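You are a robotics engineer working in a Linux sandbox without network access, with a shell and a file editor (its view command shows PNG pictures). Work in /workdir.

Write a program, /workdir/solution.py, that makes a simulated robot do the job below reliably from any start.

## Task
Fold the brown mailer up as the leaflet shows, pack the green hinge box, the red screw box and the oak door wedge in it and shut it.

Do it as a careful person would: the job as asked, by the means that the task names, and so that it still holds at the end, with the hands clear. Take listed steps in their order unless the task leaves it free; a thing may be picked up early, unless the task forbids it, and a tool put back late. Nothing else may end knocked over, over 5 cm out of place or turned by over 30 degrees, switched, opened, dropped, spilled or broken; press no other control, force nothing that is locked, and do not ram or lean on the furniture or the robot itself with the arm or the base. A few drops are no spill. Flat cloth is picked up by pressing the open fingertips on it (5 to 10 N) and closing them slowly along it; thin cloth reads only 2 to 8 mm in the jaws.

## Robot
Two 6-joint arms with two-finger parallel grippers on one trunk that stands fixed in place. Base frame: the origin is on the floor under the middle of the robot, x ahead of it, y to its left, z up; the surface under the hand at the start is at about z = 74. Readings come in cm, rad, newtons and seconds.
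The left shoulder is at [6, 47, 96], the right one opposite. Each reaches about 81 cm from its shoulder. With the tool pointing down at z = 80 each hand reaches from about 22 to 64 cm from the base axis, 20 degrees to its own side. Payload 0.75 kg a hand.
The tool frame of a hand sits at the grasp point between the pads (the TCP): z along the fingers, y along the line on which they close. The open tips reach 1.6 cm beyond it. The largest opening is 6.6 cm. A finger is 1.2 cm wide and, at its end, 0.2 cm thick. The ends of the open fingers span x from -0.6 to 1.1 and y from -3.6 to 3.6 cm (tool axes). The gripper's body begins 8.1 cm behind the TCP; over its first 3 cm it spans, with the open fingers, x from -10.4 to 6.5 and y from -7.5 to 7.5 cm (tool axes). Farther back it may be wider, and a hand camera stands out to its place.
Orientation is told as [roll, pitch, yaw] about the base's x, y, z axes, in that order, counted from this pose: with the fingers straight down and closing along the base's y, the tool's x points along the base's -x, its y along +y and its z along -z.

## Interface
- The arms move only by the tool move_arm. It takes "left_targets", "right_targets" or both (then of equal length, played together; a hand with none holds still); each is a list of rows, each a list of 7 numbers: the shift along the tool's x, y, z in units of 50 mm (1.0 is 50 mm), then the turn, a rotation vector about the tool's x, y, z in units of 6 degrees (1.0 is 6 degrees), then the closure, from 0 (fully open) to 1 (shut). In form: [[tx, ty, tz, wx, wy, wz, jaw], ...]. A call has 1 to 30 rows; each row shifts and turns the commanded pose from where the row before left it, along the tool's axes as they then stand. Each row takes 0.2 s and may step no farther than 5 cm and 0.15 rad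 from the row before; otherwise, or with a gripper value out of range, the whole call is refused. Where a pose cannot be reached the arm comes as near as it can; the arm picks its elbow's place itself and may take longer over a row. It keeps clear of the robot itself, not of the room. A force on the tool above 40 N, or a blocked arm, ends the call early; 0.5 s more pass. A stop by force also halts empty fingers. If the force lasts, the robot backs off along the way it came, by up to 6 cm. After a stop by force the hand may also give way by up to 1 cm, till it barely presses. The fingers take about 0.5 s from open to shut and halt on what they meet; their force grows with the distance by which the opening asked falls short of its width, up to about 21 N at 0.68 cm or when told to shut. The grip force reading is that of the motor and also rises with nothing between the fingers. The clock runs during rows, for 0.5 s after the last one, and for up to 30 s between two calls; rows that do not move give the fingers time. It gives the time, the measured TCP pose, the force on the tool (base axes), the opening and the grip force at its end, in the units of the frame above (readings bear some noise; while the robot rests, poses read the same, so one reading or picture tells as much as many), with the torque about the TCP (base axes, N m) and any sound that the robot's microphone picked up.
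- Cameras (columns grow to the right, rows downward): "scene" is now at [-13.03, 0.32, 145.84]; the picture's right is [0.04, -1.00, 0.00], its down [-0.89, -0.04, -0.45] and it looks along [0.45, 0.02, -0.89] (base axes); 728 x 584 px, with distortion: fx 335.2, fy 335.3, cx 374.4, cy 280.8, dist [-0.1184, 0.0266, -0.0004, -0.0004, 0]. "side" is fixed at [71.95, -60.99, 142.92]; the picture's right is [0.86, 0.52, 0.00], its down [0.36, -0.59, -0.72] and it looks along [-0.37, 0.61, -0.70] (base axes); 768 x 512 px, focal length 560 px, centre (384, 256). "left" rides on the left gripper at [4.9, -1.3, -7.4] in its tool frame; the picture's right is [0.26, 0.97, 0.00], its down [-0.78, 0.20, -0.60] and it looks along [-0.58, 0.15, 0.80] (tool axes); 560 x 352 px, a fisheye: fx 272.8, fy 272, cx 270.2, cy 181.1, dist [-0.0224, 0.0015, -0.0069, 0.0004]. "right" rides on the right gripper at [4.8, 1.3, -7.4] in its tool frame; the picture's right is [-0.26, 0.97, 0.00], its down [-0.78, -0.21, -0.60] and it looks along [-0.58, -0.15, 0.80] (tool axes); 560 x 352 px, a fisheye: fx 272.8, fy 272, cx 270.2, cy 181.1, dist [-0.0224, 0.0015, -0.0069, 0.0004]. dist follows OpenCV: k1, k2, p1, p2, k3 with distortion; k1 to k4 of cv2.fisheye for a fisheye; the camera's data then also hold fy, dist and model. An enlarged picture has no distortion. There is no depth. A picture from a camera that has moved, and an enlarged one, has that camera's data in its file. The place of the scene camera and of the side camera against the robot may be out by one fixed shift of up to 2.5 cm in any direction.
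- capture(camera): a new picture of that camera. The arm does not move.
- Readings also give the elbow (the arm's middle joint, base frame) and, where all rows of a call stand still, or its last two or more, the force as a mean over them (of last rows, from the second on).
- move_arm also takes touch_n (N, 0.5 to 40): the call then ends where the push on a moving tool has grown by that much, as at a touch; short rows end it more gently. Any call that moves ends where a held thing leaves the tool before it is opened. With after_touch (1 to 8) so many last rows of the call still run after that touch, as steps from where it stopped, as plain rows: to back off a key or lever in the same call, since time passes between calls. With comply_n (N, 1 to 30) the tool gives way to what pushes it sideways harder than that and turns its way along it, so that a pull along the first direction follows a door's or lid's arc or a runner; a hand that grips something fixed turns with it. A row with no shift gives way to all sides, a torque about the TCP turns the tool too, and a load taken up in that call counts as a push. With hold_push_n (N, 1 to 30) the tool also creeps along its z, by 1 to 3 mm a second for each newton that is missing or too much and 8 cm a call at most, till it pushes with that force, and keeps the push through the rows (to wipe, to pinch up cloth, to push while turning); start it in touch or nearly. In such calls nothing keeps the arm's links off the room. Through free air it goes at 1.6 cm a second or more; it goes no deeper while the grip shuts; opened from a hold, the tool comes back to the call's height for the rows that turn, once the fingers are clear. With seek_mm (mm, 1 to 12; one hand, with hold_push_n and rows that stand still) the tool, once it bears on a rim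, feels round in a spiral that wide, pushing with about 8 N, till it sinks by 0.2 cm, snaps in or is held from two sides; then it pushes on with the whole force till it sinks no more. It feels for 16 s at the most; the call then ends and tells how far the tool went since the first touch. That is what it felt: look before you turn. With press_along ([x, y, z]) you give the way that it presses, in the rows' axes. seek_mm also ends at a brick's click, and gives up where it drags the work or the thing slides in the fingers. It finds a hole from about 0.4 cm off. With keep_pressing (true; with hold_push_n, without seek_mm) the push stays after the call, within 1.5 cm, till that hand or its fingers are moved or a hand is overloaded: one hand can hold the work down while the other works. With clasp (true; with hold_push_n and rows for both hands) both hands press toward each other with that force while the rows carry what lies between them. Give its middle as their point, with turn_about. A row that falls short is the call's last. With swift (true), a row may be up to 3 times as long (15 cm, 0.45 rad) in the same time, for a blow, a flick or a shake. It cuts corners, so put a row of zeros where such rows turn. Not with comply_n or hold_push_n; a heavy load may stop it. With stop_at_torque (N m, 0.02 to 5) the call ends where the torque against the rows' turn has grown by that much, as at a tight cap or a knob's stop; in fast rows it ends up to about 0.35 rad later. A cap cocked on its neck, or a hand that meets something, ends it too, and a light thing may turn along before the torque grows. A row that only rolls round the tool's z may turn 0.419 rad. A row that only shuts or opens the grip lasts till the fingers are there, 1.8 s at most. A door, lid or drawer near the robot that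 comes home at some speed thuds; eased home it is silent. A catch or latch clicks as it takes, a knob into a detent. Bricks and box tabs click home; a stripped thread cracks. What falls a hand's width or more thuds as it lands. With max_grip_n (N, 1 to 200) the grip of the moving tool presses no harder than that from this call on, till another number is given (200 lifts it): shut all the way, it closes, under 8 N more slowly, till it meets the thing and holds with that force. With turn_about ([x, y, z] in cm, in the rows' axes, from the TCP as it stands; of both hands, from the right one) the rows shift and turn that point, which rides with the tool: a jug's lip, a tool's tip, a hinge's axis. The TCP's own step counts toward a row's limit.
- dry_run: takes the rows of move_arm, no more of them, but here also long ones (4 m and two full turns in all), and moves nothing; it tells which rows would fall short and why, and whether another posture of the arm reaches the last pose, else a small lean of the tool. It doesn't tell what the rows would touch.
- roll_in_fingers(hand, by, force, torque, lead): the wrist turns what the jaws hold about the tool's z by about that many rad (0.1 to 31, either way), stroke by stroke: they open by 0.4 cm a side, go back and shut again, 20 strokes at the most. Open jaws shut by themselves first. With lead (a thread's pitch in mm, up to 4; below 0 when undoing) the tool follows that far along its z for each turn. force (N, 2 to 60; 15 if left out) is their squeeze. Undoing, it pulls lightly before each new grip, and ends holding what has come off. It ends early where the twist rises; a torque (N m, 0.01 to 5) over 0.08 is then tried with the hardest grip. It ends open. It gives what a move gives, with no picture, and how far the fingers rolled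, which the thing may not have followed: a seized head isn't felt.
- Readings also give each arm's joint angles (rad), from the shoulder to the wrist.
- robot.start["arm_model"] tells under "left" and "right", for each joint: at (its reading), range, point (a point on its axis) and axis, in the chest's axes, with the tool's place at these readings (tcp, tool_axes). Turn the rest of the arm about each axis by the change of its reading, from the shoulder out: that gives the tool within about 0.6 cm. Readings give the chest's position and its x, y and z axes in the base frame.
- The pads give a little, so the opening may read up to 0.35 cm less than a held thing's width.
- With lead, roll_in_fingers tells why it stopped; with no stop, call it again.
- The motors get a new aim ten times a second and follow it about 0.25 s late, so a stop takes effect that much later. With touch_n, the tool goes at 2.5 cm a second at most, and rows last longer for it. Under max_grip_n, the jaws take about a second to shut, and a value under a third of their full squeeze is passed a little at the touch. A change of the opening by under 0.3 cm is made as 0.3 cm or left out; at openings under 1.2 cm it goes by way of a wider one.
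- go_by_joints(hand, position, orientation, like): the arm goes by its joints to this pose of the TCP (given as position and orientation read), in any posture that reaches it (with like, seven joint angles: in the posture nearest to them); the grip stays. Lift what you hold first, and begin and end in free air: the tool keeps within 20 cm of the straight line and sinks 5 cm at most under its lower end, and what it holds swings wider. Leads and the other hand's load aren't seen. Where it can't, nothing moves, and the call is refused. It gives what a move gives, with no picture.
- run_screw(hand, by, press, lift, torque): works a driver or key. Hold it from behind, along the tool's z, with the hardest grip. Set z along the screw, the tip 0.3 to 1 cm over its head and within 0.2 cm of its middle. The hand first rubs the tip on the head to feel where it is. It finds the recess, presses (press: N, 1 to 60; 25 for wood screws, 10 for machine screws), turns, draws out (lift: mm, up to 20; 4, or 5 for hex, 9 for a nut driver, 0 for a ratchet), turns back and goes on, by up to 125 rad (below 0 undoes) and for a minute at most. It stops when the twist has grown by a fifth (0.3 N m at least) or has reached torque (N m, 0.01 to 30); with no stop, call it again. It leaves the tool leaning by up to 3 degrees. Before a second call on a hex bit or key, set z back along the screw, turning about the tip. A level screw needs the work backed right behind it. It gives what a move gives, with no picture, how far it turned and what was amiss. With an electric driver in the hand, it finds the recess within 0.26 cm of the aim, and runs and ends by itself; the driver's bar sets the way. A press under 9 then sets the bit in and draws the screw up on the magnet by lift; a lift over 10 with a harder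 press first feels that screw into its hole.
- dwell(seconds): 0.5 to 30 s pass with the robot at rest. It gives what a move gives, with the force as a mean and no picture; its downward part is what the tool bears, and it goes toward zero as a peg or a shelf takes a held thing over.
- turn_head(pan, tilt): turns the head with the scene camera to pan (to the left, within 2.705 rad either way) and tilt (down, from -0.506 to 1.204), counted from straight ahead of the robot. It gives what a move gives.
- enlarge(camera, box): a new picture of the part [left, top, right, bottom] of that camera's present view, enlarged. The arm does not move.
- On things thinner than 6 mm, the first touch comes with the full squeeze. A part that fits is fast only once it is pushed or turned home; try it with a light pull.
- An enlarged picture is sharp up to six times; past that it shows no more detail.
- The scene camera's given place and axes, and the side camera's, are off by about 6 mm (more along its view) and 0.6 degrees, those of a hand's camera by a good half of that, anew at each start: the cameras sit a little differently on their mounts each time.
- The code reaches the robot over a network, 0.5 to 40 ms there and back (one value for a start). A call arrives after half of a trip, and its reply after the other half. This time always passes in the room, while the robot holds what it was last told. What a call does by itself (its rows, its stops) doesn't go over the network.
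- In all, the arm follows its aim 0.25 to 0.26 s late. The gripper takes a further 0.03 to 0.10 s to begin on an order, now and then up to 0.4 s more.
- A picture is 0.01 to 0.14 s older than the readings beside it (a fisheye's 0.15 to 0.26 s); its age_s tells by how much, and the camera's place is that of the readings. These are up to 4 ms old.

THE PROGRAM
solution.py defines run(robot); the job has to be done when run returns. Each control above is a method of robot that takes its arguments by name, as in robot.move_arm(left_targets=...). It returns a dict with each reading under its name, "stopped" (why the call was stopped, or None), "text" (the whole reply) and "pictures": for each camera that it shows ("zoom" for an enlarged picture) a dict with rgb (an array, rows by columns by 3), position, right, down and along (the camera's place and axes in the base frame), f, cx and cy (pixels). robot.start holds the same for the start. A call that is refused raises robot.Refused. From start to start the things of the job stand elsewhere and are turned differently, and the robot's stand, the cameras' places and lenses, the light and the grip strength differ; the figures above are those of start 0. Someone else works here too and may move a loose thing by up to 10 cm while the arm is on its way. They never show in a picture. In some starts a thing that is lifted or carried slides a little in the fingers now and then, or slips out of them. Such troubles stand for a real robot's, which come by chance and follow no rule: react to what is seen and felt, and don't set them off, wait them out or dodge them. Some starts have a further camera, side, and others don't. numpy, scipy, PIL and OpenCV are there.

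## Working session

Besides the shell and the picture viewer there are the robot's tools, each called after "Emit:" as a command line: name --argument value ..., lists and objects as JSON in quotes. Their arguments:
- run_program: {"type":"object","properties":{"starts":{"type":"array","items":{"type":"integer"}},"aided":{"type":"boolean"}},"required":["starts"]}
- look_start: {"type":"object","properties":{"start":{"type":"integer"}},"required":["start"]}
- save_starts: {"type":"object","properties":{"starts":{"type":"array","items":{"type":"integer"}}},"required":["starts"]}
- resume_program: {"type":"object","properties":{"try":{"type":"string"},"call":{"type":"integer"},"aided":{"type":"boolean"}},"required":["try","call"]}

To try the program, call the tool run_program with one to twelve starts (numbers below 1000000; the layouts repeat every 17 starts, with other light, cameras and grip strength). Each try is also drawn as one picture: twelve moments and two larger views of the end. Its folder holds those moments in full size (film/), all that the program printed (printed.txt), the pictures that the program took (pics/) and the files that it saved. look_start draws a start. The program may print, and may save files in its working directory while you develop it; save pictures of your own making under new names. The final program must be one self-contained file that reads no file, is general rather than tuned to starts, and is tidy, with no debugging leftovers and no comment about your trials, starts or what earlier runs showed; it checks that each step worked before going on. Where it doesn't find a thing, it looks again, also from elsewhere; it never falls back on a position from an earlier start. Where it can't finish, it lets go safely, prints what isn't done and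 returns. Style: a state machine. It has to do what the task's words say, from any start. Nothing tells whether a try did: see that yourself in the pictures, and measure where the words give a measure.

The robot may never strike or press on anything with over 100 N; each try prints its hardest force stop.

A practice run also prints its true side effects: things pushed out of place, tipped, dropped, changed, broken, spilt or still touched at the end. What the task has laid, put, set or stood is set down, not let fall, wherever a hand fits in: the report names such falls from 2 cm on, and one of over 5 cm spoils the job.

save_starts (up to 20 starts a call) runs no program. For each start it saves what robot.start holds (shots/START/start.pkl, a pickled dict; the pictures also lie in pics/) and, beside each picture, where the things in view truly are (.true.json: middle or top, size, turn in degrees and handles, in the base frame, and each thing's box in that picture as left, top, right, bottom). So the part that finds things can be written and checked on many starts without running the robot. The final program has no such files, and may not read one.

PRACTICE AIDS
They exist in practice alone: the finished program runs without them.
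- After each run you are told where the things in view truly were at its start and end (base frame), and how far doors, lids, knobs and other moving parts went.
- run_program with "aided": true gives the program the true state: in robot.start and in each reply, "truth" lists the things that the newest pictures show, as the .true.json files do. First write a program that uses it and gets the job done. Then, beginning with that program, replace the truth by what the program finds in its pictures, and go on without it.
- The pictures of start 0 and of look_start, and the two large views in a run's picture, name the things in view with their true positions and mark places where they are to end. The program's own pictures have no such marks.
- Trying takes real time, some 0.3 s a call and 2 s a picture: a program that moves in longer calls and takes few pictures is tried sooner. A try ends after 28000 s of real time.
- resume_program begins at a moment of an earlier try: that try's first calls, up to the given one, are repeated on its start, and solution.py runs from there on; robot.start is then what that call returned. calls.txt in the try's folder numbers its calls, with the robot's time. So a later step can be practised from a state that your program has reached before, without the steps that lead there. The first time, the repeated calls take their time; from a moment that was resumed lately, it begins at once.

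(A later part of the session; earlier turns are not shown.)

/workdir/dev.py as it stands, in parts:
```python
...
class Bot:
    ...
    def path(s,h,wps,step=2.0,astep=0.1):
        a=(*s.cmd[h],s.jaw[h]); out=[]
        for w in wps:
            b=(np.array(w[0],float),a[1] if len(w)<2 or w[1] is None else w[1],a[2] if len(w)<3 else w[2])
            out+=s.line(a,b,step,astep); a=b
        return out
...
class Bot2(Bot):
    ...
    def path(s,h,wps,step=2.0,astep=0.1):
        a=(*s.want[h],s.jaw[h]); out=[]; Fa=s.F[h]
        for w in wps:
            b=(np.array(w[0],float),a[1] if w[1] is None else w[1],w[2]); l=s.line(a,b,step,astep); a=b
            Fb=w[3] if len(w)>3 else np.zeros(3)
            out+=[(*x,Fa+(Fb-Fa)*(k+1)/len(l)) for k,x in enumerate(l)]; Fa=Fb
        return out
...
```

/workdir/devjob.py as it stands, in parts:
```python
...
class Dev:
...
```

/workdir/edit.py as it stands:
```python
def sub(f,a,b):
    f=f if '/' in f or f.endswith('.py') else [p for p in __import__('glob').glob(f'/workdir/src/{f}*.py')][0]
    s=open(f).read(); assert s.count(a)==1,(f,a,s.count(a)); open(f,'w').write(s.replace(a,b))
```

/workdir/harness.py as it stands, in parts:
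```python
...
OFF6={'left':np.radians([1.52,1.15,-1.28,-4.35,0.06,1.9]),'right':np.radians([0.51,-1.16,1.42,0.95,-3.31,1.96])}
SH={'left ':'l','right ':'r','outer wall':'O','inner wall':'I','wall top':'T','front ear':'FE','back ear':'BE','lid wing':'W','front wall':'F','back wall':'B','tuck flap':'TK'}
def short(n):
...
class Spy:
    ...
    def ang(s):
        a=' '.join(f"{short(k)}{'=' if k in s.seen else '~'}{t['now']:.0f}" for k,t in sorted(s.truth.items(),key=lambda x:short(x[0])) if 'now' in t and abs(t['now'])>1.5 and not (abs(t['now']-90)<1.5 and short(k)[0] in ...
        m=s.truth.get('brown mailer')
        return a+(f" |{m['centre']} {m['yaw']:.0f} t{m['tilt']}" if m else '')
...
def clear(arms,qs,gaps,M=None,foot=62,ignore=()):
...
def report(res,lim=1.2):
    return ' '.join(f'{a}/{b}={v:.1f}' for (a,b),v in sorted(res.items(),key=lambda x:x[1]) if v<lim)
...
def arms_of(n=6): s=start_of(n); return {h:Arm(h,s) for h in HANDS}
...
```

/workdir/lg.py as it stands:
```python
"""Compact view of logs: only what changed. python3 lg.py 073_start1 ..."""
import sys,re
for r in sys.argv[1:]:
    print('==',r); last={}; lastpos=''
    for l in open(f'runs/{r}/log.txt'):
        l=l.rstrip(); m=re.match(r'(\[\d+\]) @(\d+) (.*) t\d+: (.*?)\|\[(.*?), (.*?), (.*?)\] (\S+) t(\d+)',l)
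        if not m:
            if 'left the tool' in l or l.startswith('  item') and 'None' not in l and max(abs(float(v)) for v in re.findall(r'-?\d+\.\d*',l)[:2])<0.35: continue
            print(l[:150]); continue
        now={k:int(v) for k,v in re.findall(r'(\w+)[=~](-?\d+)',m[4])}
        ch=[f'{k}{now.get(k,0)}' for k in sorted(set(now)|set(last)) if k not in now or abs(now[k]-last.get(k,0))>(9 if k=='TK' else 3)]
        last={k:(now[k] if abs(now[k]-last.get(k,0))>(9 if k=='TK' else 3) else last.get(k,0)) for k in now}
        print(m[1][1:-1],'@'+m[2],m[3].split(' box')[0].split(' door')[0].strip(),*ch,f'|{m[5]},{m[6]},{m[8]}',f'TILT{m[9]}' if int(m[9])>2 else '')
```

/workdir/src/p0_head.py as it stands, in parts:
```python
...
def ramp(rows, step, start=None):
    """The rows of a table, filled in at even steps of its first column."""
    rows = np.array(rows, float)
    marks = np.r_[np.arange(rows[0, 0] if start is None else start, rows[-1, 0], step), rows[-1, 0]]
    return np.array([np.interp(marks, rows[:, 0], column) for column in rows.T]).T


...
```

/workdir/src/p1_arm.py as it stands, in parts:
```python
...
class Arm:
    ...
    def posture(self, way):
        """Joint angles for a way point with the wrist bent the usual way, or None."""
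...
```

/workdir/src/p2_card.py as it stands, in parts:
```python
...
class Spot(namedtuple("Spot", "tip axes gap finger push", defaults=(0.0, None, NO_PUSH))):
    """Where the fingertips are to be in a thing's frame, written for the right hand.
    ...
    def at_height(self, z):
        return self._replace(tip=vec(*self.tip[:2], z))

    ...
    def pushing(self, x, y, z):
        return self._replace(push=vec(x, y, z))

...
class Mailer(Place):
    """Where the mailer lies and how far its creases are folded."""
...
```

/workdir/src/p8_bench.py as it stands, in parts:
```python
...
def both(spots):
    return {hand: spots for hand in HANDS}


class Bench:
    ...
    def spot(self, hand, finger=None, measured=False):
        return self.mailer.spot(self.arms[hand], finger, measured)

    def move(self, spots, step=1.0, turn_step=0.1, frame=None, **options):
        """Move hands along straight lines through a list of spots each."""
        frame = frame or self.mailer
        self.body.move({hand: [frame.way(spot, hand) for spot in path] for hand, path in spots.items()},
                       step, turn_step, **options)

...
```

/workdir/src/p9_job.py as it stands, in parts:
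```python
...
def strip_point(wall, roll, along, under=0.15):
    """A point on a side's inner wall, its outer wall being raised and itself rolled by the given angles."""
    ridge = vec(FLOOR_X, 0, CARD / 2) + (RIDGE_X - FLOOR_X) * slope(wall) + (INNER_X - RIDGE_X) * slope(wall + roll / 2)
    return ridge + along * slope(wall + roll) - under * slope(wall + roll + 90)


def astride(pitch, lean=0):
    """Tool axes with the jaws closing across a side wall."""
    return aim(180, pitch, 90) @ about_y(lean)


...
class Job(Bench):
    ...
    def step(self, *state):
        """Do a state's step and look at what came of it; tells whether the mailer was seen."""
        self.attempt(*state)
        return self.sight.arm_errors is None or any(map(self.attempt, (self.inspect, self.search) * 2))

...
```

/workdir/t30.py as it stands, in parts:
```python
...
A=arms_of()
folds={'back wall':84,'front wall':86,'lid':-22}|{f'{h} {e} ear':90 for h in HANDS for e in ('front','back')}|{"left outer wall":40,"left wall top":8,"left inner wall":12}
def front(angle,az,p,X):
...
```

```bash
cd /workdir && python3 lg.py 075_start1 075_start13; python3 lg.py 075_start10 075_start2 | cut -c1-110
```

```text
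== 075_start1
0 @0 survey |51.8,-0.3,88 
  cal [0.49 0.23 0.68] [-0.3  0.   0.3 -0.9 -0.7  0.6] [ 0.6  0.1  0.3 -1.2 -2.7  1.6]
1 @4 calibrate |51.4,-0.4,89 
set_aside: the jaws missed the green hinge box
2 @89 set_aside green hinge |51.1,-0.1,90 
3 @104 set_aside green hinge |51.1,-0.1,90 
4 @128 set_aside red screw |51.1,-0.1,90 
inspect: the mailer does not look as it should
5 @149 place_blank |44.3,4.5,141 
6 @174 place_blank |42.5,5.8,178 
7 @192 place_blank |38.9,4.5,-140 
8 @210 place_blank |36.0,1.2,-100 
9 @223 place_blank |34.7,0.1,-92 
10 @236 lift_wing lW13 |34.7,0.2,-92 
11 @252 raise_lid B49 TK18 lW-2 |34.5,0.4,-90 
12 @274 slide_blank rW4 |39.0,0.5,-89 
13 @286 fold_back_wall B87 TK1 lBE-17 lid-24 rBE-19 rW0 |38.9,0.7,-88 
14 @304 lift_front_wall F25 |39.5,0.9,-90 
15 @320 fold_front_wall F86 lFE-11 rFE-14 |40.1,0.8,-92 
16 @336 slide_blank B83 |38.8,0.3,-90 
17 @348 fold_ear right front rFE90 |39.0,0.2,-89 
18 @364 fold_ear right back rBE94 |39.0,0.1,-89 
19 @380 fold_ear left front lFE81 |39.2,0.2,-90 
20 @396 fold_ear left back B87 lBE90 lFE85 |39.2,0.3,-90 
21 @412 square_walls |39.2,0.3,-89 
22 @432 curl_side left lI9 |39.3,0.4,-89 
23 @448 raise_side left lO35 |39.4,0.5,-89 
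24 @464 curl_side right rFE85 rI8 |39.5,0.5,-89 
25 @480 raise_side right rO36 |39.5,0.4,-89 
26 @496 roll_sides B83 lFE90 lI59 lO50 lT46 rBE90 rFE90 rI55 rO50 rT45 |37.3,0.3,-87 
27 @510 square_walls |37.5,0.8,-88 
28 @530 square_walls B88 |37.3,1.0,-86 
29 @550 roll_sides lI82 lO90 lT75 |36.6,0.7,-85 
30 @564 roll_sides lI71 rI51 rT32 |36.6,0.8,-81 
   * 589 left hand out of reach, approached as far as the arm can row 20 (row 20: the arm would meet the robot's body; short by 1.9 cm and 0.0 rad)
square_walls: the left hand fell short
31 @578 square_walls lI75 |36.5,0.9,-80 
   * 609 left hand out of reach, approached as far as the arm can row 20 (row 20: the arm would meet the robot's body; short by 2.0 cm and 0.0 rad)
square_walls: the left hand fell short
32 @598 square_walls lI71 |36.4,1.1,-78 
inspect: the mailer does not look as it should
  SIGHT [   8.01    1.45 -168.03]
search: the mailer does not look as it should
inspect: the mailer does not look as it should
  SIGHT [   7.97    1.43 -168.49]
search: the mailer does not look as it should
33 @618 roll_sides lI90 rI90 rO90 rT20 |42.1,2.9,103 TILT68
Not done: ('roll_sides',)
== 075_start13
0 @0 survey |42.1,1.9,33 
  cal [ 0.15  0.41 -0.04] [-0.4 -0.3  0.8 -0.  -1.4  0.1] [-2.  -0.7  0.3  6.7 -1.2  0.1]
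1 @4 calibrate |41.5,3.5,33 
2 @89 set_aside oak |41.5,3.5,33 
3 @110 set_aside red screw lBE-6 |41.5,3.5,33 
4 @131 place_blank lBE-1 lFE-5 |39.7,-4.8,-14 
5 @149 place_blank |38.1,-3.7,-59 
6 @167 place_blank |34.9,-0.1,-88 
7 @180 lift_wing lW29 |35.0,0.1,-89 
8 @196 raise_lid B50 TK10 lW-3 |34.9,0.3,-87 
9 @219 slide_blank B46 |39.0,0.6,-88 
10 @231 fold_back_wall B86 TK-3 lBE-18 lW3 lid-22 rBE-22 |38.8,0.9,-87 
11 @251 slide_blank |41.6,0.5,-87 
12 @263 lift_front_wall B82 F25 lFE-1 |42.1,0.5,-89 
13 @279 fold_front_wall F84 lFE-6 rFE-19 |42.9,0.2,-94 
14 @295 slide_blank |39.4,0.3,-91 
15 @307 fold_ear right front rFE85 |39.5,0.1,-90 
16 @323 fold_ear right back B86 rBE94 |39.3,-0.0,-92 
17 @339 fold_ear left front lFE86 |39.4,0.0,-92 
18 @355 fold_ear left back lBE93 |39.5,0.2,-92 
19 @371 square_walls |39.2,0.4,-90 
20 @391 curl_side left lI6 rFE81 |39.3,0.5,-91 
21 @407 raise_side left lO36 rFE88 |39.4,0.7,-91 
22 @423 curl_side right rFE82 rI7 |39.5,0.6,-90 
23 @439 raise_side right rO35 |39.6,0.5,-90 
   * 462 heard click, click
24 @455 roll_sides lFE90 lI56 lO49 lT49 rBE90 rFE90 rI75 rO89 rT80 |38.3,1.1,-94 
25 @469 square_walls F91 rI86 |38.2,1.3,-93 
26 @490 roll_sides B90 lI74 lO89 lT70 rI70 |38.4,1.6,-93 
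27 @504 press_ridge left lI86 rI80 |38.4,1.6,-93 
28 @514 press_ridge right lI74 rI75 rT88 |38.4,1.6,-93 
29 @524 pinch_sides lI56 lO50 lT49 rI94 |35.1,3.5,-92 
   * 553 left hand out of reach, approached as far as the arm can row 29 (row 29: the arm would meet the robot's body; short by 0.6 cm and 0.0 rad)
square_walls: the left hand fell short
30 @542 square_walls |34.8,3.7,-89 
31 @562 roll_sides lT44 rI76 rT84 |34.3,5.6,-93 
   * 587 left hand out of reach, approached as far as the arm can row 30 (row 30: the arm would meet the robot's body; short by 1.2 cm and 0.0 rad)
square_walls: the left hand fell short
32 @576 square_walls rI86 |34.0,5.8,-91 
33 @596 roll_sides rI73 |33.5,7.2,-95 
square_walls: the right hand cannot reach [32.  7. 76.]
While backing off: the right hand cannot reach [32.  7. 76.]
34 @610 square_walls F87 rI84 |33.5,7.4,-95 
35 @620 roll_sides lI81 lO89 lT78 |33.6,7.5,-95 
   * 637 heard click, click
36 @634 press_ridge left lI91 lT87 |33.6,7.5,-95 
37 @644 press_ridge right lI101 lW-1 rT89 |33.6,7.5,-95 
38 @654 pack green hinge lI90 rI90 |33.7,7.5,-95 
pack: the right arm has no posture for the next step
39 @677 pack oak |33.6,7.5,-95 
pack: the right arm has no posture for the next step
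40 @703 pack oak |33.6,7.5,-95 
pack: the right arm has no posture for the next step
41 @729 pack oak |33.6,7.5,-95 
pack: the right arm has no posture for the next step
42 @755 pack oak |33.6,7.5,-95 
pack: the right arm has no posture for the next step
43 @781 pack oak |33.6,7.5,-95 
Not done: ('pack', Item(name='oak door wedge', colour='card', size=(8.6, 3.0, 1.9, 0.2), slot=5.1))
== 075_start10
0 @0 survey |34.8,-5.7,-109 
  cal [-0.36 -0.31 -0.24] [ 0.6 -0.4  0.   0.5 -0.1 -1.8] [-0.1  0.1  0.4 -1.4  1.7  2.8]
1 @4 calibrate |35.7,-6.9,-109 
2 @89 set_aside red screw |35.7,-6.9,-109 
3 @110 place_blank |32.3,-0.1,-93 
4 @123 lift_wing |32.0,-0.5,-93 
5 @139 lift_wing lW12 |32.0,-0.5,-93 
6 @155 raise_lid B50 lW-3 |31.6,-0.3,-91 
7 @177 slide_blank B46 |38.3,-0.0,-91 
8 @189 fold_back_wall B85 lBE-13 lW3 lid-22 rBE-16 |37.8,-0.0,-90 
9 @208 lift_front_wall F25 lW-1 |38.9,0.1,-94 
10 @225 fold_front_wall F87 lFE-15 rFE-15 |39.4,0.2,-96 
11 @242 slide_blank |39.1,-0.0,-92 
12 @254 fold_ear right front rFE83 |39.4,0.0,-90 
13 @270 fold_ear right back rBE94 |39.5,-0.3,-91 
14 @286 fold_ear left front lFE85 |39.6,-0.4,-91 
15 @302 fold_ear left back lBE90 |39.5,-0.2,-90 
16 @318 square_walls |39.5,0.1,-88 
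17 @338 curl_side left lI9 |39.6,0.3,-89 
18 @354 raise_side left lO36 rFE79 |39.6,0.3,-89 
19 @370 curl_side right rI4 |39.7,0.2,-88 
20 @386 raise_side right rO39 |39.7,0.1,-89 
21 @402 roll_sides lFE90 lI93 lO89 lT74 rBE90 rFE90 rI93 rO90 rT75 |39.9,-0.2,-88 
   * 419 heard click, click
22 @416 press_ridge left lT88 |39.9,-0.3,-88 
   * 429 heard click, click
23 @426 press_ridge right B90 rT88 |39.9,-0.3,-88 
24 @436 pack green hinge |39.9,-0.2,-89 
25 @460 pack oak |39.9,-0.2,-89 
26 @484 pack red screw |40.0,-0.2,-89 
27 @507 fold_wings lW86 lid44 rW82 |36.3,-1.1,-90 
28 @523 crease_tuck_flap TK49 lW82 lid40 |36.4,-1.2,-91 
29 @540 tuck_in TK98 lid69 |36.4,-1.2,-91 
30 @554 press_lid TK84 lW88 lid86 rW87 |36.4,-1.2,-91 
== 075_start2
0 @0 survey |34.5,-14.1,-73 
  cal [ 0.39 -0.23 -0.17] [ 0.1  0.1  0.4  0.2 -2.8  0. ] [ 0.4  0.1 -0.3 -2.  -0.6 -0.7]
1 @4 calibrate |33.9,-12.5,-72 
2 @89 set_aside green hinge |33.9,-12.4,-72 
3 @110 place_blank |34.9,-2.1,-85 
4 @123 lift_wing lW13 |35.3,-1.8,-86 
5 @139 raise_lid B51 lW-2 |35.1,-1.9,-85 
6 @161 slide_blank |38.6,-0.1,-87 
7 @173 fold_back_wall B86 lBE-16 lid-23 rBE-20 |38.4,-0.0,-86 
8 @192 lift_front_wall F24 |39.2,0.3,-89 
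9 @208 fold_front_wall F87 TK-10 lFE-14 rFE-20 |39.6,0.4,-91 
10 @224 fold_ear right front rFE92 |39.6,0.4,-90 
11 @240 fold_ear right back rBE93 |39.8,0.1,-91 
12 @256 fold_ear left front lFE88 |39.8,0.1,-91 
13 @272 fold_ear left back lBE91 |39.9,0.3,-91 
14 @288 square_walls B81 |39.7,0.6,-89 
15 @308 square_walls B87 |39.6,0.7,-88 
16 @328 curl_side left lFE80 lI9 |39.8,1.0,-88 
17 @344 raise_side left lO35 |39.9,1.0,-88 
18 @360 curl_side right rFE88 rI6 |40.1,0.7,-88 
19 @377 raise_side right rO37 |40.2,0.5,-88 
  SIGHT [ 0.02 -0.1  -0.34] lI62/54
20 @393 roll_sides lFE90 lI62 lO50 lT46 rI84 rO90 rT73 |40.9,-0.9,-88 
21 @407 roll_sides lI82 lO89 lT73 rT77 |41.3,-1.0,-88 
   * 424 heard click, click
22 @421 press_ridge left lT89 rI90 |41.3,-0.9,-88 
   * 434 heard click, click
23 @431 press_ridge right B91 TK1 rI94 rT88 |41.4,-0.9,-88 
24 @441 pack green hinge lI90 rI90 |41.4,-1.0,-88 
25 @465 pack oak |41.4,-1.0,-88 
26 @489 pack red screw |41.4,-1.0,-88 
27 @513 fold_wings lW83 lid43 rW83 |36.1,-1.0,-90 
28 @529 crease_tuck_flap TK42 |36.3,-1.0,-90 
29 @546 tuck_in TK94 lid75 |36.3,-1.0,-90 
30 @560 press_lid TK84 lW89 lid86 rW91 |36.3,-1.0,-90 
```

```bash
cd /workdir && cat > mv.py <<'E'
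"""python3 mv.py run step... : the moves of steps, compact"""
import sys,re
r=sys.argv[1]; on=False
for l in open(f'runs/{r}/moves.txt'):
    m=re.match(r'\[(\d+)\]',l)
    if m: on=m[1] in sys.argv[2:]
    if on:
        l=re.sub(r' [lr](FE|BE|W)[=~]-?\d+| TK[=~]-?\d+','',l) if '-a' not in sys.argv else l
        print(re.sub(r'\s+',' ',re.sub(r'(\.\d)\d',r'\1',l)).replace('[ ','[').replace(' ]',']').replace('. ',' ').replace('.]',']'))
E
python3 mv.py 075_start1 26 29 30 33; python3 mv.py 075_start13 24 26;  python3 mv.py 075_start10 21; python3 mv.py 075_start2 20 21
```

```text
[26] roll_sides @496 
 500 l[8.9 0.4 3.1]<[8.7 0 2.5] F[8 -3 3] w0.8 r[8.5 0.1 3.1]<[8.7 0 2.5] F[4 -2 4] w0.8 B~82 F=86 lI=110 lT=70 lid~-22 rI=111 rT=69 |[39.7, 0.3, 74.1] -89 t0 
 501 l[9.2 0.3 3.1]<[9.2 0 2.6] F[-3 1 2] w0.8 r[9 0.1 3.2]<[9.2 0 2.6] F[-4 4 3] w0.8 B~82 F=86 lI=110 lT=70 lid~-22 rI=111 rT=69 |[39.7, 0.3, 74.1] -89 t0 
 502 l[9.3 0.4 3.1]<[9.2 0 2.6] F[-2 1 6] w0.8 r[9 0.1 3.1]<[9.2 0 2.6] F[-5 5 5] w0.8 B~82 F=86 lI=110 lT=70 lid~-22 rI=111 rT=69 |[39.7, 0.3, 74.1] -89 t0 
 503 l[9.3 0.4 3.0]<[9.2 0 1.7] F[3 -4 28] w0.8 r[8.9 0.1 3.1]<[9.2 0 1.7] F[3 -3 27] w0.8 B~82 F=86 lI=110 lT=70 lid~-22 rI=110 rT=70 |[39.7, 0.3, 74.1] -89 t0 
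 504 l[9.6 0.2 1.9]<[9.2 0 1.7] F[-2 1 -1] w2.0 r[8.6 -0.3 1.6]<[9.2 0 1.7] F[-0 -0 -2] w2.0 B~82 F=86 lI=109 lT=69 lid~-22 rI=101 rT=69 |[39.7, -0.2, 74.3] -89 t1 
 505 l[10.8 2.7 11.6]<[10.6 0 11.9] F[-4 3 -1] w4.2 r[10.6 1.9 11.6]<[10.6 0 11.9] F[-4 4 -1] w4.2 B~82 F~86 lI=64 lO=51 lT=46 lid~-22 rI=64 rO=51 rT=45 |[36.8, 0.2, 74.1] -88 t0 
[29] roll_sides @550 
 554 l[8.9 0.3 2.4]<[8.7 0 2.5] F[4 -2 1] w0.8 r[8.5 0.0 2.6]<[8.7 0 2.5] F[5 -3 1] w0.8 B~85 F=86 lI=110 lT=70 lid~-22 rI=110 rT=70 |[37.3, 0.8, 74.3] -86 t0 
 555 l[9.3 0.2 2.3]<[9.2 0 2.6] F[-6 2 -3] w0.8 r[8.9 0.1 2.5]<[9.2 0 2.6] F[-6 2 -3] w0.8 B~85 F=86 lI=110 lT=70 lid~-22 rI=111 rT=70 |[37.1, 0.8, 74.2] -87 t0 
 556 l[9.3 0.3 2.3]<[9.2 0 2.6] F[-6 3 3] w0.8 r[9 0.1 2.4]<[9.2 0 2.6] F[-4 3 5] w0.8 B~85 F=86 lI=110 lT=70 lid~-22 rI=111 rT=69 |[37.0, 0.8, 74.1] -87 t0 
 557 l[9.2 0.3 2.3]<[9.2 0 1.7] F[0 -2 23] w0.8 r[8.9 0.1 2.4]<[9.2 0 1.7] F[2 -2 23] w0.8 B~85 F=86 lI=110 lT=70 lid~-22 rI=110 rT=70 |[37.0, 0.8, 74.1] -87 t0 
 558 l[9.7 0.2 1.4]<[9.2 0 1.7] F[-0 -0 -3] w2.0 r[8.7 -0.2 1.4]<[9.2 0 1.7] F[-2 -0 -3] w2.0 B~85 F=86 lI=104 lT=75 lid~-22 rI=103 rT=69 |[37.2, 0.4, 74.4] -86 t2 
 559 l[11.1 1.1 11.4]<[10.6 0 11.9] F[-3 3 -1] w4.2 r[10.5 0.2 11.4]<[10.6 0 11.9] F[-3 5 -2] w4.2 B~85 F~86 lI=104 lT=75 lid~-22 rI=65 rO=51 rT=45 |[36.2, 0.6, 74.1] -85 t0 
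[30] roll_sides @564 
 568 l[8.9 0.1 2.2]<[8.7 0 2.5] F[10 -2 -1] w0.8 r[6.3 -0.0 5.9]<[8.7 0 2.5] F[10 -12 27] w3.0 B~85 F~86 lI=106 lT=75 lid~-22 rI=105 rT=16 |[37.1, 1.5, 74.1] -85 t0 
 569 l[9.2 0.2 2.3]<[9.2 0 2.6] F[-6 3 0] w0.8 r[9.0 0.1 3.7]<[9.2 0 2.6] F[-6 4 6] w0.8 B~85 F=85 lI=106 lT=74 lid~-22 rI=120 rT=59 |[36.9, 1.1, 74.2] -85 t0 
 570 l[9.2 0.1 2.2]<[9.2 0 2.6] F[-5 4 0] w0.8 r[9.0 -0.0 3.0]<[9.2 0 2.6] F[-2 0 3] w0.9 B~85 F=85 lI=106 lT=74 lid~-22 rI=117 rT=62 |[36.6, 0.9, 74.1] -85 t0 
 571 l[9.3 0.1 2.2]<[9.2 0 1.7] F[3 -3 24] w0.8 r[8.9 -0.6 1.2]<[9.2 0 1.7] F[-8 3 5] w0.9 B~85 F=84 lI=106 lT=74 lid~-22 rI=113 rT=67 |[36.6, 0.8, 74.1] -85 t0 
 572 l[9.8 0.1 1.5]<[9.2 0 1.7] F[0 -0 -2] w2.0 r[8.5 -0.7 1.4]<[9.2 0 1.7] F[-2 0 -3] w2.0 B~85 F=83 lI=104 lT=75 lid~-22 rI=111 rT=60 |[36.9, 0.2, 74.4] -83 t2 
 573 l[10.9 0.8 11.5]<[10.6 0 11.9] F[-4 3 -2] w4.2 r[10.5 -0.7 11.6]<[10.6 0 11.9] F[-3 5 -2] w4.4 B~85 F~83 lI=105 lT=74 lid~-22 rI=68 rO=52 rT=32 |[36.2, 0.6, 74.1] -81 t0 
[33] roll_sides @618 
 622 l[8.8 -0.2 1.9]<[8.7 0 2.5] F[10 -2 3] w0.8 r[6.1 -0.1 6.1]<[8.7 0 2.5] F[5 -10 24] w3.2 B~89 F=90 lI=106 lT=74 lid~-22 rI=109 rT=9 |[37.0, 2.0, 74.1] -78 t0 
 623 l[9.3 -0.3 1.9]<[9.2 0 2.6] F[-4 3 -1] w0.8 r[7.8 -0.2 5.9]<[9.2 0 2.6] F[-4 -2 22] w2.9 B~89 F=89 lI=106 lT=74 lid~-22 rI=128 rT=-9 |[37.1, 2.0, 74.1] -78 t0 
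 624 l[9.3 -0.4 2.1]<[9.2 0 2.6] F[-4 0 -2] w0.8 r[8.5 -0.3 6.7]<[9.2 0 6.2] F[-3 2 -0] w1.1 B~89 F=89 lI=106 lT=74 lid~-22 rI=139 rT=16 |[36.5, 1.1, 74.6] -79 t2 
 625 l[9.3 -0.4 2.1]<[9.2 0 2.6] F[-2 -0 0] w0.8 r[8.6 -0.2 6.5]<[9.2 0 6.2] F[-4 1 -0] w1.1 B~89 F=89 lI=106 lT=74 lid~-22 rI=136 rT=21 |[36.3, 1.0, 74.5] -79 t2 
 626 l[9.2 -0.3 2.0]<[9.2 0 1.7] F[1 -3 24] w0.8 r[8.9 -0.1 1.6]<[9.2 0 1.7] F[-2 3 12] w0.9 B~89 F=89 lI=105 lT=75 lid~-22 rI=119 rT=61 |[36.2, 1.0, 74.1] -79 t0 
 627 l[9.7 -0.2 1.2]<[9.2 0 1.7] F[-1 -0 -2] w2.0 r[8.8 -0.1 1.4]<[9.2 0 1.7] F[-1 -0 -4] w2.0 B~89 F=89 lI=103 lT=76 lid~-22 rI=120 rT=52 |[36.3, 0.7, 74.5] -79 t1 
 628 l[10.7 2.7 11.2]<[10.6 0 11.9] F[-5 1 -2] w4.2 r[10.9 3.4 11.4]<[10.6 0 11.9] F[-3 5 -2] w4.4 B~89 F~89 lI=104 lT=75 lid~-22 rI=78 rO=51 rT=21 |[32.8, 0.8, 77.8] -81 t41 
[24] roll_sides @455 
 459 l[8.8 0.2 3.0]<[8.7 0 2.5] F[6 -4 6] w0.8 r[8.9 0.0 3]<[8.7 0 2.5] F[6 -1 4] w0.8 B~85 F=85 lI=111 lT=69 lid~-23 rI=111 rT=69 |[40.3, 0.3, 74.1] -90 t0 
 460 l[9.3 0.2 2.9]<[9.2 0 2.6] F[-4 4 0] w0.8 r[9.3 0 3.0]<[9.2 0 2.6] F[-4 4 3] w0.8 B~85 F=85 lI=110 lT=70 lid~-23 rI=111 rT=69 |[40.3, 0.3, 74.1] -90 t0 
 461 l[9.2 0.3 2.9]<[9.2 0 2.6] F[-2 4 5] w0.8 r[9.3 0.0 3.0]<[9.2 0 2.6] F[-2 3 7] w0.8 B~85 F=85 lI=111 lT=69 lid~-23 rI=111 rT=69 |[40.2, 0.3, 74.1] -90 t0 
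 462 l[9.2 0.3 2.8]<[9.2 0 1.7] F[3 -3 26] w0.8 r[9.3 0.1 2.9]<[9.2 0 1.7] F[2 -2 26] w0.8 B~85 F=85 lI=108 lT=73 lid~-23 rI=100 rT=80 |[40.2, 0.3, 74.1] -90 t0 
 463 l[8.7 -0.1 1.5]<[9.2 0 1.7] F[-1 1 -3] w2.0 r[9.8 -0.1 1.4]<[9.2 0 1.7] F[-1 -1 -3] w1.9 B~85 F=87 lI=101 lT=69 lid~-23 rI=99 rT=80 |[40.0, 0.8, 74.4] -91 t2 
 464 l[10.2 0.7 11.5]<[10.6 0 11.9] F[-4 4 -1] w4.2 r[11.1 2.0 11.6]<[10.6 0 11.9] F[-4 4 -1] w4.2 B~85 F~87 lI=63 lO=51 lT=49 lid~-23 rI=99 rT=80 |[38.1, 0.7, 74.1] -94 t0 
[26] roll_sides @490 
 494 l[8.8 0.2 2.7]<[8.7 0 2.5] F[4 -3 1] w0.8 r[8.9 0.1 2.5]<[8.7 0 2.5] F[6 -2 1] w0.8 B~88 F=91 lI=111 lT=69 lid~-22 rI=100 rT=80 |[38.7, 1.0, 74.4] -93 t0 
 495 l[9.2 0.2 2.5]<[9.2 0 2.6] F[-5 4 -2] w0.8 r[9.3 0.2 2.3]<[9.2 0 2.6] F[-8 4 -4] w0.8 B~88 F=91 lI=110 lT=70 lid~-22 rI=100 rT=80 |[38.5, 1.0, 74.2] -93 t0 
 496 l[9.2 0.3 2.6]<[9.2 0 2.6] F[-4 3 3] w0.8 r[9.4 0.2 2.3]<[9.2 0 2.6] F[-2 3 1] w0.8 B~88 F=91 lI=111 lT=69 lid~-22 rI=100 rT=80 |[38.4, 1.0, 74.1] -93 t0 
 497 l[9.2 0.2 2.5]<[9.2 0 1.7] F[4 -5 25] w0.8 r[9.4 0.2 2.3]<[9.2 0 1.7] F[3 -1 22] w0.8 B~88 F=91 lI=110 lT=70 lid~-22 rI=100 rT=80 |[38.4, 1.0, 74.1] -93 t0 
 498 l[8.9 0.5 1.7]<[9.2 0 1.7] F[-2 1 -3] w2.0 r[9.6 0.3 1.4]<[9.2 0 1.7] F[0 1 -3] w2.0 B~88 F=91 lI=107 lT=70 lid~-22 rI=99 rT=80 |[38.2, 1.2, 74.1] -93 t0 
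 499 l[10.4 0.0 11.6]<[10.6 0 11.9] F[-4 3 -2] w4.3 r[10.9 -0 11.7]<[10.6 0 11.9] F[-5 4 -2] w4.3 B~88 F~91 lI=107 lT=70 lid~-22 rI=99 rT=80 |[38.2, 1.2, 74.1] -93 t0 
[21] roll_sides @402 
 406 l[8.7 0.7 2.8]<[8.7 0 2.5] F[6 -2 1] w0.8 r[8.7 0.4 3.0]<[8.7 0 2.5] F[6 -3 3] w0.9 B~83 F=86 lI=110 lT=71 lid~-21 rI=110 rT=69 |[40.5, 0.3, 74.2] -88 t0 
 407 l[9.1 0.6 2.9]<[9.2 0 2.6] F[-4 4 -0] w0.8 r[9.2 0.4 3]<[9.2 0 2.6] F[-3 3 -0] w0.8 B~83 F=86 lI=109 lT=71 lid~-21 rI=109 rT=71 |[40.5, 0.3, 74.1] -88 t0 
 408 l[9.1 0.6 2.9]<[9.2 0 2.6] F[-4 4 6] w0.8 r[9.2 0.4 2.9]<[9.2 0 2.6] F[-2 3 6] w0.8 B~83 F=86 lI=110 lT=71 lid~-21 rI=109 rT=71 |[40.5, 0.3, 74.1] -88 t0 
 409 l[9.1 0.7 2.9]<[9.2 0 1.7] F[2 -2 25] w0.8 r[9.2 0.4 2.8]<[9.2 0 1.7] F[4 -3 25] w0.8 B~83 F=86 lI=109 lT=71 lid~-21 rI=108 rT=72 |[40.5, 0.3, 74.1] -88 t0 
 410 l[9.1 0.6 1.6]<[9.2 0 1.7] F[1 -1 -3] w2.0 r[9.4 0.2 1.3]<[9.2 0 1.7] F[0 1 -3] w2.0 B~83 F=86 lI=105 lT=74 lid~-21 rI=104 rT=75 |[40.3, 0.2, 74.1] -88 t0 
 411 l[10.5 -0.1 11.5]<[10.6 0 11.9] F[-4 3 -2] w4.3 r[10.4 -0.4 11.7]<[10.6 0 11.9] F[-4 4 -1] w4.3 B~83 F~86 lI=105 lT=74 lid~-21 rI=104 rT=75 |[40.3, 0.2, 74.1] -88 t0 
[20] roll_sides @393 
 397 l[8.7 0.0 3.1]<[8.7 0 2.5] F[5 -1 3] w0.9 r[8.9 0.1 2.7]<[8.7 0 2.5] F[6 -3 2] w0.8 B~83 F=87 lI=110 lT=69 lid~-22 rI=109 rT=71 |[40.6, 0.8, 74.1] -88 t0 
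 398 l[9.2 -0.0 3.0]<[9.2 0 2.6] F[-3 3 1] w0.8 r[9.2 0.1 2.7]<[9.2 0 2.6] F[-3 2 0] w0.8 B~83 F=87 lI=109 lT=71 lid~-22 rI=109 rT=71 |[40.6, 0.8, 74.1] -88 t0 
 399 l[9.2 0.0 3.0]<[9.2 0 2.6] F[-5 5 6] w0.8 r[9.2 0.1 2.6]<[9.2 0 2.6] F[-1 2 4] w0.8 B~83 F=87 lI=109 lT=71 lid~-22 rI=109 rT=71 |[40.5, 0.8, 74.1] -88 t0 
 400 l[9.2 0.0 2.9]<[9.2 0 1.7] F[5 -4 28] w0.8 r[9.3 0.2 2.7]<[9.2 0 1.7] F[6 -5 24] w0.8 B~83 F=87 lI=109 lT=71 lid~-22 rI=109 rT=71 |[40.5, 0.8, 74.1] -88 t0 
 401 l[8.9 0.0 2.9]<[9.2 0 1.7] F[2 -1 3] w1.7 r[9.2 -0.2 1.4]<[9.2 0 1.7] F[-0 0 -3] w2.0 B~83 F=87 lI=100 lT=69 lid~-22 rI=106 rT=73 |[40.7, 0.7, 74.2] -88 t0 
 402 l[12.0 -0.5 11.6]<[10.6 0 11.9] F[-4 4 -2] w4.3 r[9.2 -0.6 11.3]<[10.6 0 11.9] F[-5 4 -1] w4.2 B~83 F~87 lI=63 lO=51 lT=46 lid~-22 rI=106 rT=73 |[40.5, -0.6, 74.1] -87 t0 
[21] roll_sides @407 
 411 l[8.8 0.3 2.8]<[8.7 0 2.5] F[5 -2 2] w0.8 r[8.9 0.3 2.4]<[8.7 0 2.5] F[5 -2 1] w0.8 B~83 F=87 lI=108 lT=72 lid~-22 rI=104 rT=76 |[41.1, -0.7, 74.3] -88 t0 
 412 l[9.2 0.3 2.5]<[9.2 0 2.6] F[-5 3 -2] w0.8 r[9.2 0.2 2.2]<[9.2 0 2.6] F[-5 5 -2] w0.8 B~83 F=87 lI=108 lT=72 lid~-22 rI=104 rT=76 |[41.0, -0.6, 74.2] -87 t0 
 413 l[9.2 0.2 2.6]<[9.2 0 2.6] F[-3 3 2] w0.8 r[9.3 0.3 2.2]<[9.2 0 2.6] F[-4 4 2] w0.8 B~83 F=87 lI=109 lT=71 lid~-22 rI=104 rT=76 |[40.9, -0.6, 74.1] -88 t0 
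 414 l[9.2 0.3 2.6]<[9.2 0 1.7] F[4 -4 23] w0.8 r[9.3 0.3 2.1]<[9.2 0 1.7] F[-0 -1 21] w0.8 B~83 F=87 lI=108 lT=72 lid~-22 rI=104 rT=76 |[40.9, -0.6, 74.1] -87 t0 
 415 l[9.1 0.3 1.6]<[9.2 0 1.7] F[-0 1 -4] w2.0 r[9.2 0.2 1.4]<[9.2 0 1.7] F[-1 0 -3] w2.0 B~83 F=87 lI=106 lT=73 lid~-22 rI=102 rT=77 |[40.9, -0.7, 74.1] -88 t0 
 416 l[10.8 -0.1 11.5]<[10.6 0 11.9] F[-4 4 -2] w4.2 r[10.4 -0.1 11.5]<[10.6 0 11.9] F[-4 6 -2] w4.3 B~83 F~87 lI=106 lT=73 lid~-22 rI=102 rT=77 |[40.9, -0.7, 74.1] -88 t0 
```

```bash
cd /workdir
python3 - <<'E'
from edit import sub
sub('p9','''(20, 88, 135, 3.4, 84, -24, -0.1, 0, 5), (23, 89, 157, 4.1, 88, -25, -0.2, 0, 2),
                     (26, 90, 180, 3.9, 90, -25, -0.55, 0, -2)], 1)''','''(20, 88, 135, 3.4, 84, -24, -0.1, 0, 5), (23, 89, 157, 4.1, 85, -25, -0.2, 0, 2),
                     (26, 90, 180, 3.9, 85, -25, -0.55, 0, -2)], 1)''')
sub('p9','SIDE_PINCH = Spot(vec(9.24, 0, 2.6), astride(90, -25), 0.43)','SIDE_PINCH = Spot(vec(9.24, 0, 2.6), astride(85, -25), 0.43)')
E
cat > solution.py <<'E'
import sys; sys.path.insert(0,'/workdir')
from devjob import *
def seat_tabs(self):
    spots = both(SIDE_PINCH)
    self.move({hand: [spot.pushing(0, 0, 2)] * 5 for hand, spot in spots.items()})
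    for hand in HANDS:
        s=SIDE_PINCH.at_height(self.spot(hand, measured=True).tip[2])
        for pitch in (88,91,94,97,100):
            self.move({hand:[s._replace(axes=astride(pitch,-25))]},turn_step=0.04)
            a=self.spot(hand,measured=True).axes; print(hand,pitch,np.degrees(np.arcsin(a[2,1])).round(1),self.body.robot.last[hand+'_grasp_force'],self.body.robot.last[hand+'_torque'],self.body.robot.ang())
        self.move({hand:[s._replace(axes=astride(100,-25),gap=2.2)]*3})
        self.move({hand:[s._replace(axes=astride(88,-25),gap=2.2)]})
Job.seat_tabs=seat_tabs
def run(robot): Dev(robot,ck=('075_start1',26),until=lambda l,k:k>26).run()
E
```

```text
(no output)
```

Emit:
resume_program --try "075_start1" --call 496 --aided true

```text
start 1: the program ran to its end; ended at 937 s after 25 calls; force stops 0; side effects: none; picture: runs/076_start1/film.png
truly, at the start (base frame, cm): brown mailer middle [50.9, -0.6, 74.1], turned 88.0 degrees; green hinge box middle [43.8, 22.9, 74.9], turned -96.0 degrees; brown mailer inside top [50.5, -0.6, 74.3], turned 88.0 degrees; red screw box middle [30.9, -27.8, 74.9], turned -154.0 degrees; oak door wedge middle [52.3, -35.0, 74.9], turned 153.0 degrees; brown mailer right lid wing middle [33.7, 10.7, 74.1], turned to 0.0 degrees (shut 90.0, open 0.0); brown mailer right back ear middle [42.5, 11.4, 74.1], turned to 0.0 degrees (shut 90.0, open 0.0); brown mailer lid middle [33.4, -0.1, 74.1], turned to -0.0 degrees (shut 90.0, open 0.0); brown mailer tuck flap middle [25.2, 0.1, 74.1], turned to -0.0 degrees (shut 90.0, open 0.0); brown mailer back wall middle [42.1, -0.4, 74.1], turned to -0.0 degrees (shut 90.0, open 0.0); brown mailer right outer wall middle [51.2, 12.1, 74.1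], turned to -0.0 degrees (shut 90.0, open 0.0); brown mailer left inner wall middle [50.3, -20.3, 74.1], turned to 0.0 degrees (shut 90.0, open 0.0); brown mailer right wall top middle [51.3, 15.6, 74.1], turned to 0.0 degrees (shut 90.0, open 0.0); brown mailer left wall top middle [50.4, -16.8, 74.1], turned to 0.0 degrees (shut 90.0, open 0.0); brown mailer right inner wall middle [51.4, 19.0, 74.1], turned to 0.0 degrees (shut 90.0, open 0.0); brown mailer left back ear middle [41.9, -12.1, 74.1], turned to 0.0 degrees (shut 90.0, open 0.0)
truly, at the end (base frame, cm): brown mailer middle [39.6, 0.3, 74.1], turned -88.0 degrees; green hinge box middle [44.5, 41.5, 74.9], turned 1.0 degrees; brown mailer inside top [40.0, 0.3, 74.3], turned -88.0 degrees; red screw box middle [30.0, -42.0, 74.9], turned 178.0 degrees; oak door wedge middle [52.3, -35.0, 74.9], turned 153.0 degrees; brown mailer left lid wing middle [47.1, 11.3, 85.6], turned to 2.1 degrees (shut 90.0, open 0.0); brown mailer right lid wing middle [47.8, -10.3, 85.6], turned to 0.7 degrees (shut 90.0, open 0.0); brown mailer left wall top middle [39.3, 9.5, 80.5], turned to 78.8 degrees (shut 90.0, open 0.0); brown mailer right wall top middle [39.9, -9.0, 80.5], turned to 78.4 degrees (shut 90.0, open 0.0); brown mailer left outer wall middle [39.3, 9.9, 77.3], turned to 89.7 degrees (shut 90.0, open 0.0); brown mailer right outer wall middle [39.9, -9.3, 77.3], turned to 89.7 degrees (shut 90.0, open 0.0); brown mailer right front ear middle [36.7, -9.1, 77.2], turned to 89.5 degrees (shut 90.0, open 0.0); brown mailer left front ear middle [36.1, 9.4, 77.2], turned to 89.5 degrees (shut 90.0, open 0.0); brown mailer left inner wall middle [39.3, 9.2, 77.5], turned to 100.4 degrees (shut 90.0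, open 0.0); brown mailer right inner wall middle [39.9, -8.6, 77.5], turned to 100.8 degrees (shut 90.0, open 0.0); brown mailer left back ear middle [42.5, 9.6, 77.2], turned to 89.5 degrees (shut 90.0, open 0.0)
truly, parts that move: brown mailer right lid wing turns from 90 (shut) to 0 (open) degrees: 0 at the start, 0 to 1 on the way, 0.7 at the end; brown mailer right back ear turns from 90 (shut) to 0 (open) degrees: 0 at the start, -19.2 to 152.3 on the way, 89.5 at the end; brown mailer lid turns from 90 (shut) to 0 (open) degrees: -0 at the start, -43.9 to 5.3 on the way, -21.8 at the end; brown mailer tuck flap turns from 90 (shut) to 0 (open) degrees: -0 at the start, -0.5 to 0.5 on the way, -0.5 at the end; brown mailer back wall turns from 90 (shut) to 0 (open) degrees: -0 at the start, -0.1 to 149.4 on the way, 82.5 at the end; brown mailer right outer wall turns from 90 (shut) to 0 (open) degrees: -0 at the start, -0.1 to 90.4 on the way, 89.7 at the end; brown mailer left inner wall turns from 90 (shut) to 0 (open) degrees: 0 at the start, -0.1 to 110.2 on the way, 100.4 at the end; brown mailer right wall top turns from 90 (shut) to 0 (open) degrees: 0 at the start, -0.3 to 79.5 on the way, 78.4 at the end
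left 88 2.0 18.7 [0.06, -0.25, 0.0] B~82 F=86 lI=107 lT=73 lW~2 lid~-22 rI=112 rT=68 |[39.4, 0.3, 74.2] -89 t1
left 91 -1.0 18.5 [-0.15, -0.18, -0.05] B~82 F=86 lI=104 lT=76 lW~2 lid~-22 rI=112 rT=68 |[39.4, 0.3, 74.3] -89 t1
left 94 -3.9 18.7 [-0.34, 0.13, -0.01] B~82 F=86 lI=102 lT=79 lW~2 lid~-22 rI=112 rT=68 |[39.4, 0.3, 74.3] -89 t1
   * 505 heard click, click
left 97 -6.6 20.8 [-0.5, 0.1, 0.04] B~82 F=86 lI=101 lT=80 lW~2 lid~-22 rI=112 rT=68 |[39.4, 0.3, 74.3] -89 t1
left 100 -9.1 22.4 [-0.92, 0.36, 0.0] B~82 F=86 lI=100 lT=80 lW~2 lid~-22 rI=111 rT=69 |[39.5, 0.3, 74.4] -90 t2
right 88 1.6 18.2 [0.02, -0.11, 0.05] B~82 F=87 lI=100 lT=79 lW~2 lid~-22 rI=108 rT=72 |[39.3, 0.0, 74.3] -90 t1
right 91 -1.3 18.0 [0.22, -0.07, 0.0] B~82 F=87 lI=100 lT=79 lW~2 lid~-22 rI=106 rT=75 |[39.3, 0.1, 74.2] -90 t1
right 94 -3.9 19.1 [0.35, -0.14, 0.03] B~82 F=87 lI=100 lT=79 lW~2 lid~-22 rI=104 rT=76 |[39.4, 0.0, 74.3] -89 t1
   * 512 heard click, click
right 97 -6.8 20.8 [0.51, 0.15, -0.02] B~82 F=87 lI=100 lT=79 lW~2 lid~-22 rI=101 rT=80 |[39.5, 0.0, 74.3] -89 t1
right 100 -9.5 22.4 [1.01, 0.37, 0.06] B~82 F=87 lI=100 lT=79 lW~2 lid~-22 rI=101 rT=80 |[39.6, 0.2, 74.5] -88 t2
[26] @496 roll_sides t937: B=91 lid=-25 F=89 lO=89 lI=81 rO=90 rI=84 lFE=90 lBE=90 lW=-2 rFE=90 rBE=90 rW=-2 TK=-2 rT=78 lT=79 |[40.0, 0.4, 0] -88 t0
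```

```bash
cd /workdir && export OMP_NUM_THREADS=1 && cat > t31.py <<'E'
from harness import *
A=arms_of()
def at(_, wall, roll, along, pitch, lean, play, inward, downward):
    tip = strip_point(wall, roll, along)
    gap = np.clip((FLOOR_X + CARD / 2 + play - tip[0]) / sin(pitch), 0, WIDE) if wall > 85 else WIDE
    return Spot(tip, astride(pitch, lean), gap, UPPER, vec(-inward, 0, -downward))
old=[(8, 86, 40, 3, 35, 0, 1.5, 2.5, 1.5), (11, 88, 70, 2.8, 50, 0, 0.4, 2, 4),(14, 88, 95, 2.7, 70, -3, 0, 0, 6), (17, 88, 115, 2.9, 81, -18, 0, 0, 6),(20, 88, 135, 3.4, 84, -24, -0.1, 0, 5), (23, 89, 157, 4.1, 85, -25, -0.2, 0, 2),(26, 90, 180, 3.9, 85, -25, -0.55, 0, -2)]
new=[(8, 86, 40, 3, 35, 0, 1.5, 2.5, 1.5), (11, 88, 70, 2.8, 44, 0, 0.4, 2, 4),(14, 88, 95, 2.7, 56, 0, 0, 0, 6), (17, 88, 115, 2.9, 68, -4, 0, 0, 6),(20, 88, 135, 3.4, 78, -14, -0.1, 0, 5), (23, 89, 157, 4.1, 85, -20, -0.2, 0, 2),(26, 90, 180, 3.9, 85, -20, -0.55, 0, -2)]
for rows in (old,new):
  for x,yaw,lid in ((39,-90,-22),(36,-95,-18)):
    print('--',x)
    for r in ramp(rows,3):
        f={'back wall':87,'front wall':88,'lid':lid}|{f'{h} {e} ear':90 for h in HANDS for e in ('front','back')}|{f'{h} {k}':v for h in HANDS for k,v in (('outer wall',r[1]),('wall top',r[2]/2),('inner wall',r[2]/2))}
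        M=Mailer(x,0,yaw,f); s=at(*r); w={h:M.way(s,h) for h in HANDS}; qs={h:A[h].posture(w[h]) for h in HANDS}
        low=s.tip+s.axes[:,1]*s.gap*-np.sign(s.axes[:,1]@UPPER)
        print(int(r[0]),'low',low[[0,2]],'q4',[None if q is None else round(q[4],2) for q in qs.values()],report(clear(A,qs,{h:s.gap for h in HANDS},M,62,('outer','inner','top','ear')),1.5))
E
python3 t31.py
```

```text
-- 39
8 low [11.23  5.27] q4 [np.float64(0.78), np.float64(0.78)] 
11 low [10.13  5.5 ] q4 [np.float64(0.62), np.float64(0.62)] 
14 low [9.73 5.81] q4 [np.float64(0.67), np.float64(0.67)] 
17 low [9.73 5.34] q4 [np.float64(0.61), np.float64(0.61)] 
20 low [9.63 4.21] q4 [np.float64(0.6), np.float64(0.6)] 
23 low [9.53 2.72] q4 [np.float64(0.58), np.float64(0.58)] l.finger/F=1.2 r.finger/F=1.2
26 low [9.18 2.52] q4 [np.float64(0.56), np.float64(0.56)] l.finger/F=0.9 r.finger/F=0.9
-- 36
8 low [11.23  5.27] q4 [np.float64(0.83), np.float64(0.71)] 
11 low [10.13  5.5 ] q4 [np.float64(0.65), np.float64(0.48)] 
14 low [9.73 5.81] q4 [np.float64(0.67), np.float64(0.57)] 
17 low [9.73 5.34] q4 [np.float64(0.56), np.float64(0.62)] 
20 low [9.63 4.21] q4 [np.float64(0.54), np.float64(0.64)] 
23 low [9.53 2.72] q4 [np.float64(0.52), np.float64(0.63)] r.finger/F=1.2 l.finger/F=1.2
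26 low [9.18 2.52] q4 [np.float64(0.51), np.float64(0.61)] r.finger/F=0.9 l.finger/F=0.9
-- 39
8 low [11.23  5.27] q4 [np.float64(0.78), np.float64(0.78)] 
11 low [10.13  4.86] q4 [np.float64(0.65), np.float64(0.65)] 
14 low [9.73 4.84] q4 [np.float64(0.6), np.float64(0.6)] l.d405/lW=0.8 r.d405/rW=0.8
17 low [9.73 4.55] q4 [np.float64(0.59), np.float64(0.59)] l.d405/lW=1.0 r.d405/rW=1.0
20 low [9.63 3.88] q4 [np.float64(0.56), np.float64(0.56)] 
23 low [9.53 2.72] q4 [np.float64(0.62), np.float64(0.62)] 
26 low [9.18 2.52] q4 [np.float64(0.6), np.float64(0.6)] 
-- 36
8 low [11.23  5.27] q4 [np.float64(0.83), np.float64(0.71)] 
11 low [10.13  4.86] q4 [np.float64(0.69), np.float64(0.54)] r.d405/rW=1.5 l.d405/lW=1.5
14 low [9.73 4.84] q4 [np.float64(0.62), np.float64(0.46)] l.d405/lW=0.7 r.d405/rW=0.7
17 low [9.73 4.55] q4 [np.float64(0.59), np.float64(0.49)] r.d405/rW=0.8 l.d405/lW=0.8
20 low [9.63 3.88] q4 [np.float64(0.53), np.float64(0.54)] 
23 low [9.53 2.72] q4 [np.float64(0.56), np.float64(0.64)] 
26 low [9.18 2.52] q4 [np.float64(0.55), np.float64(0.62)] 
```

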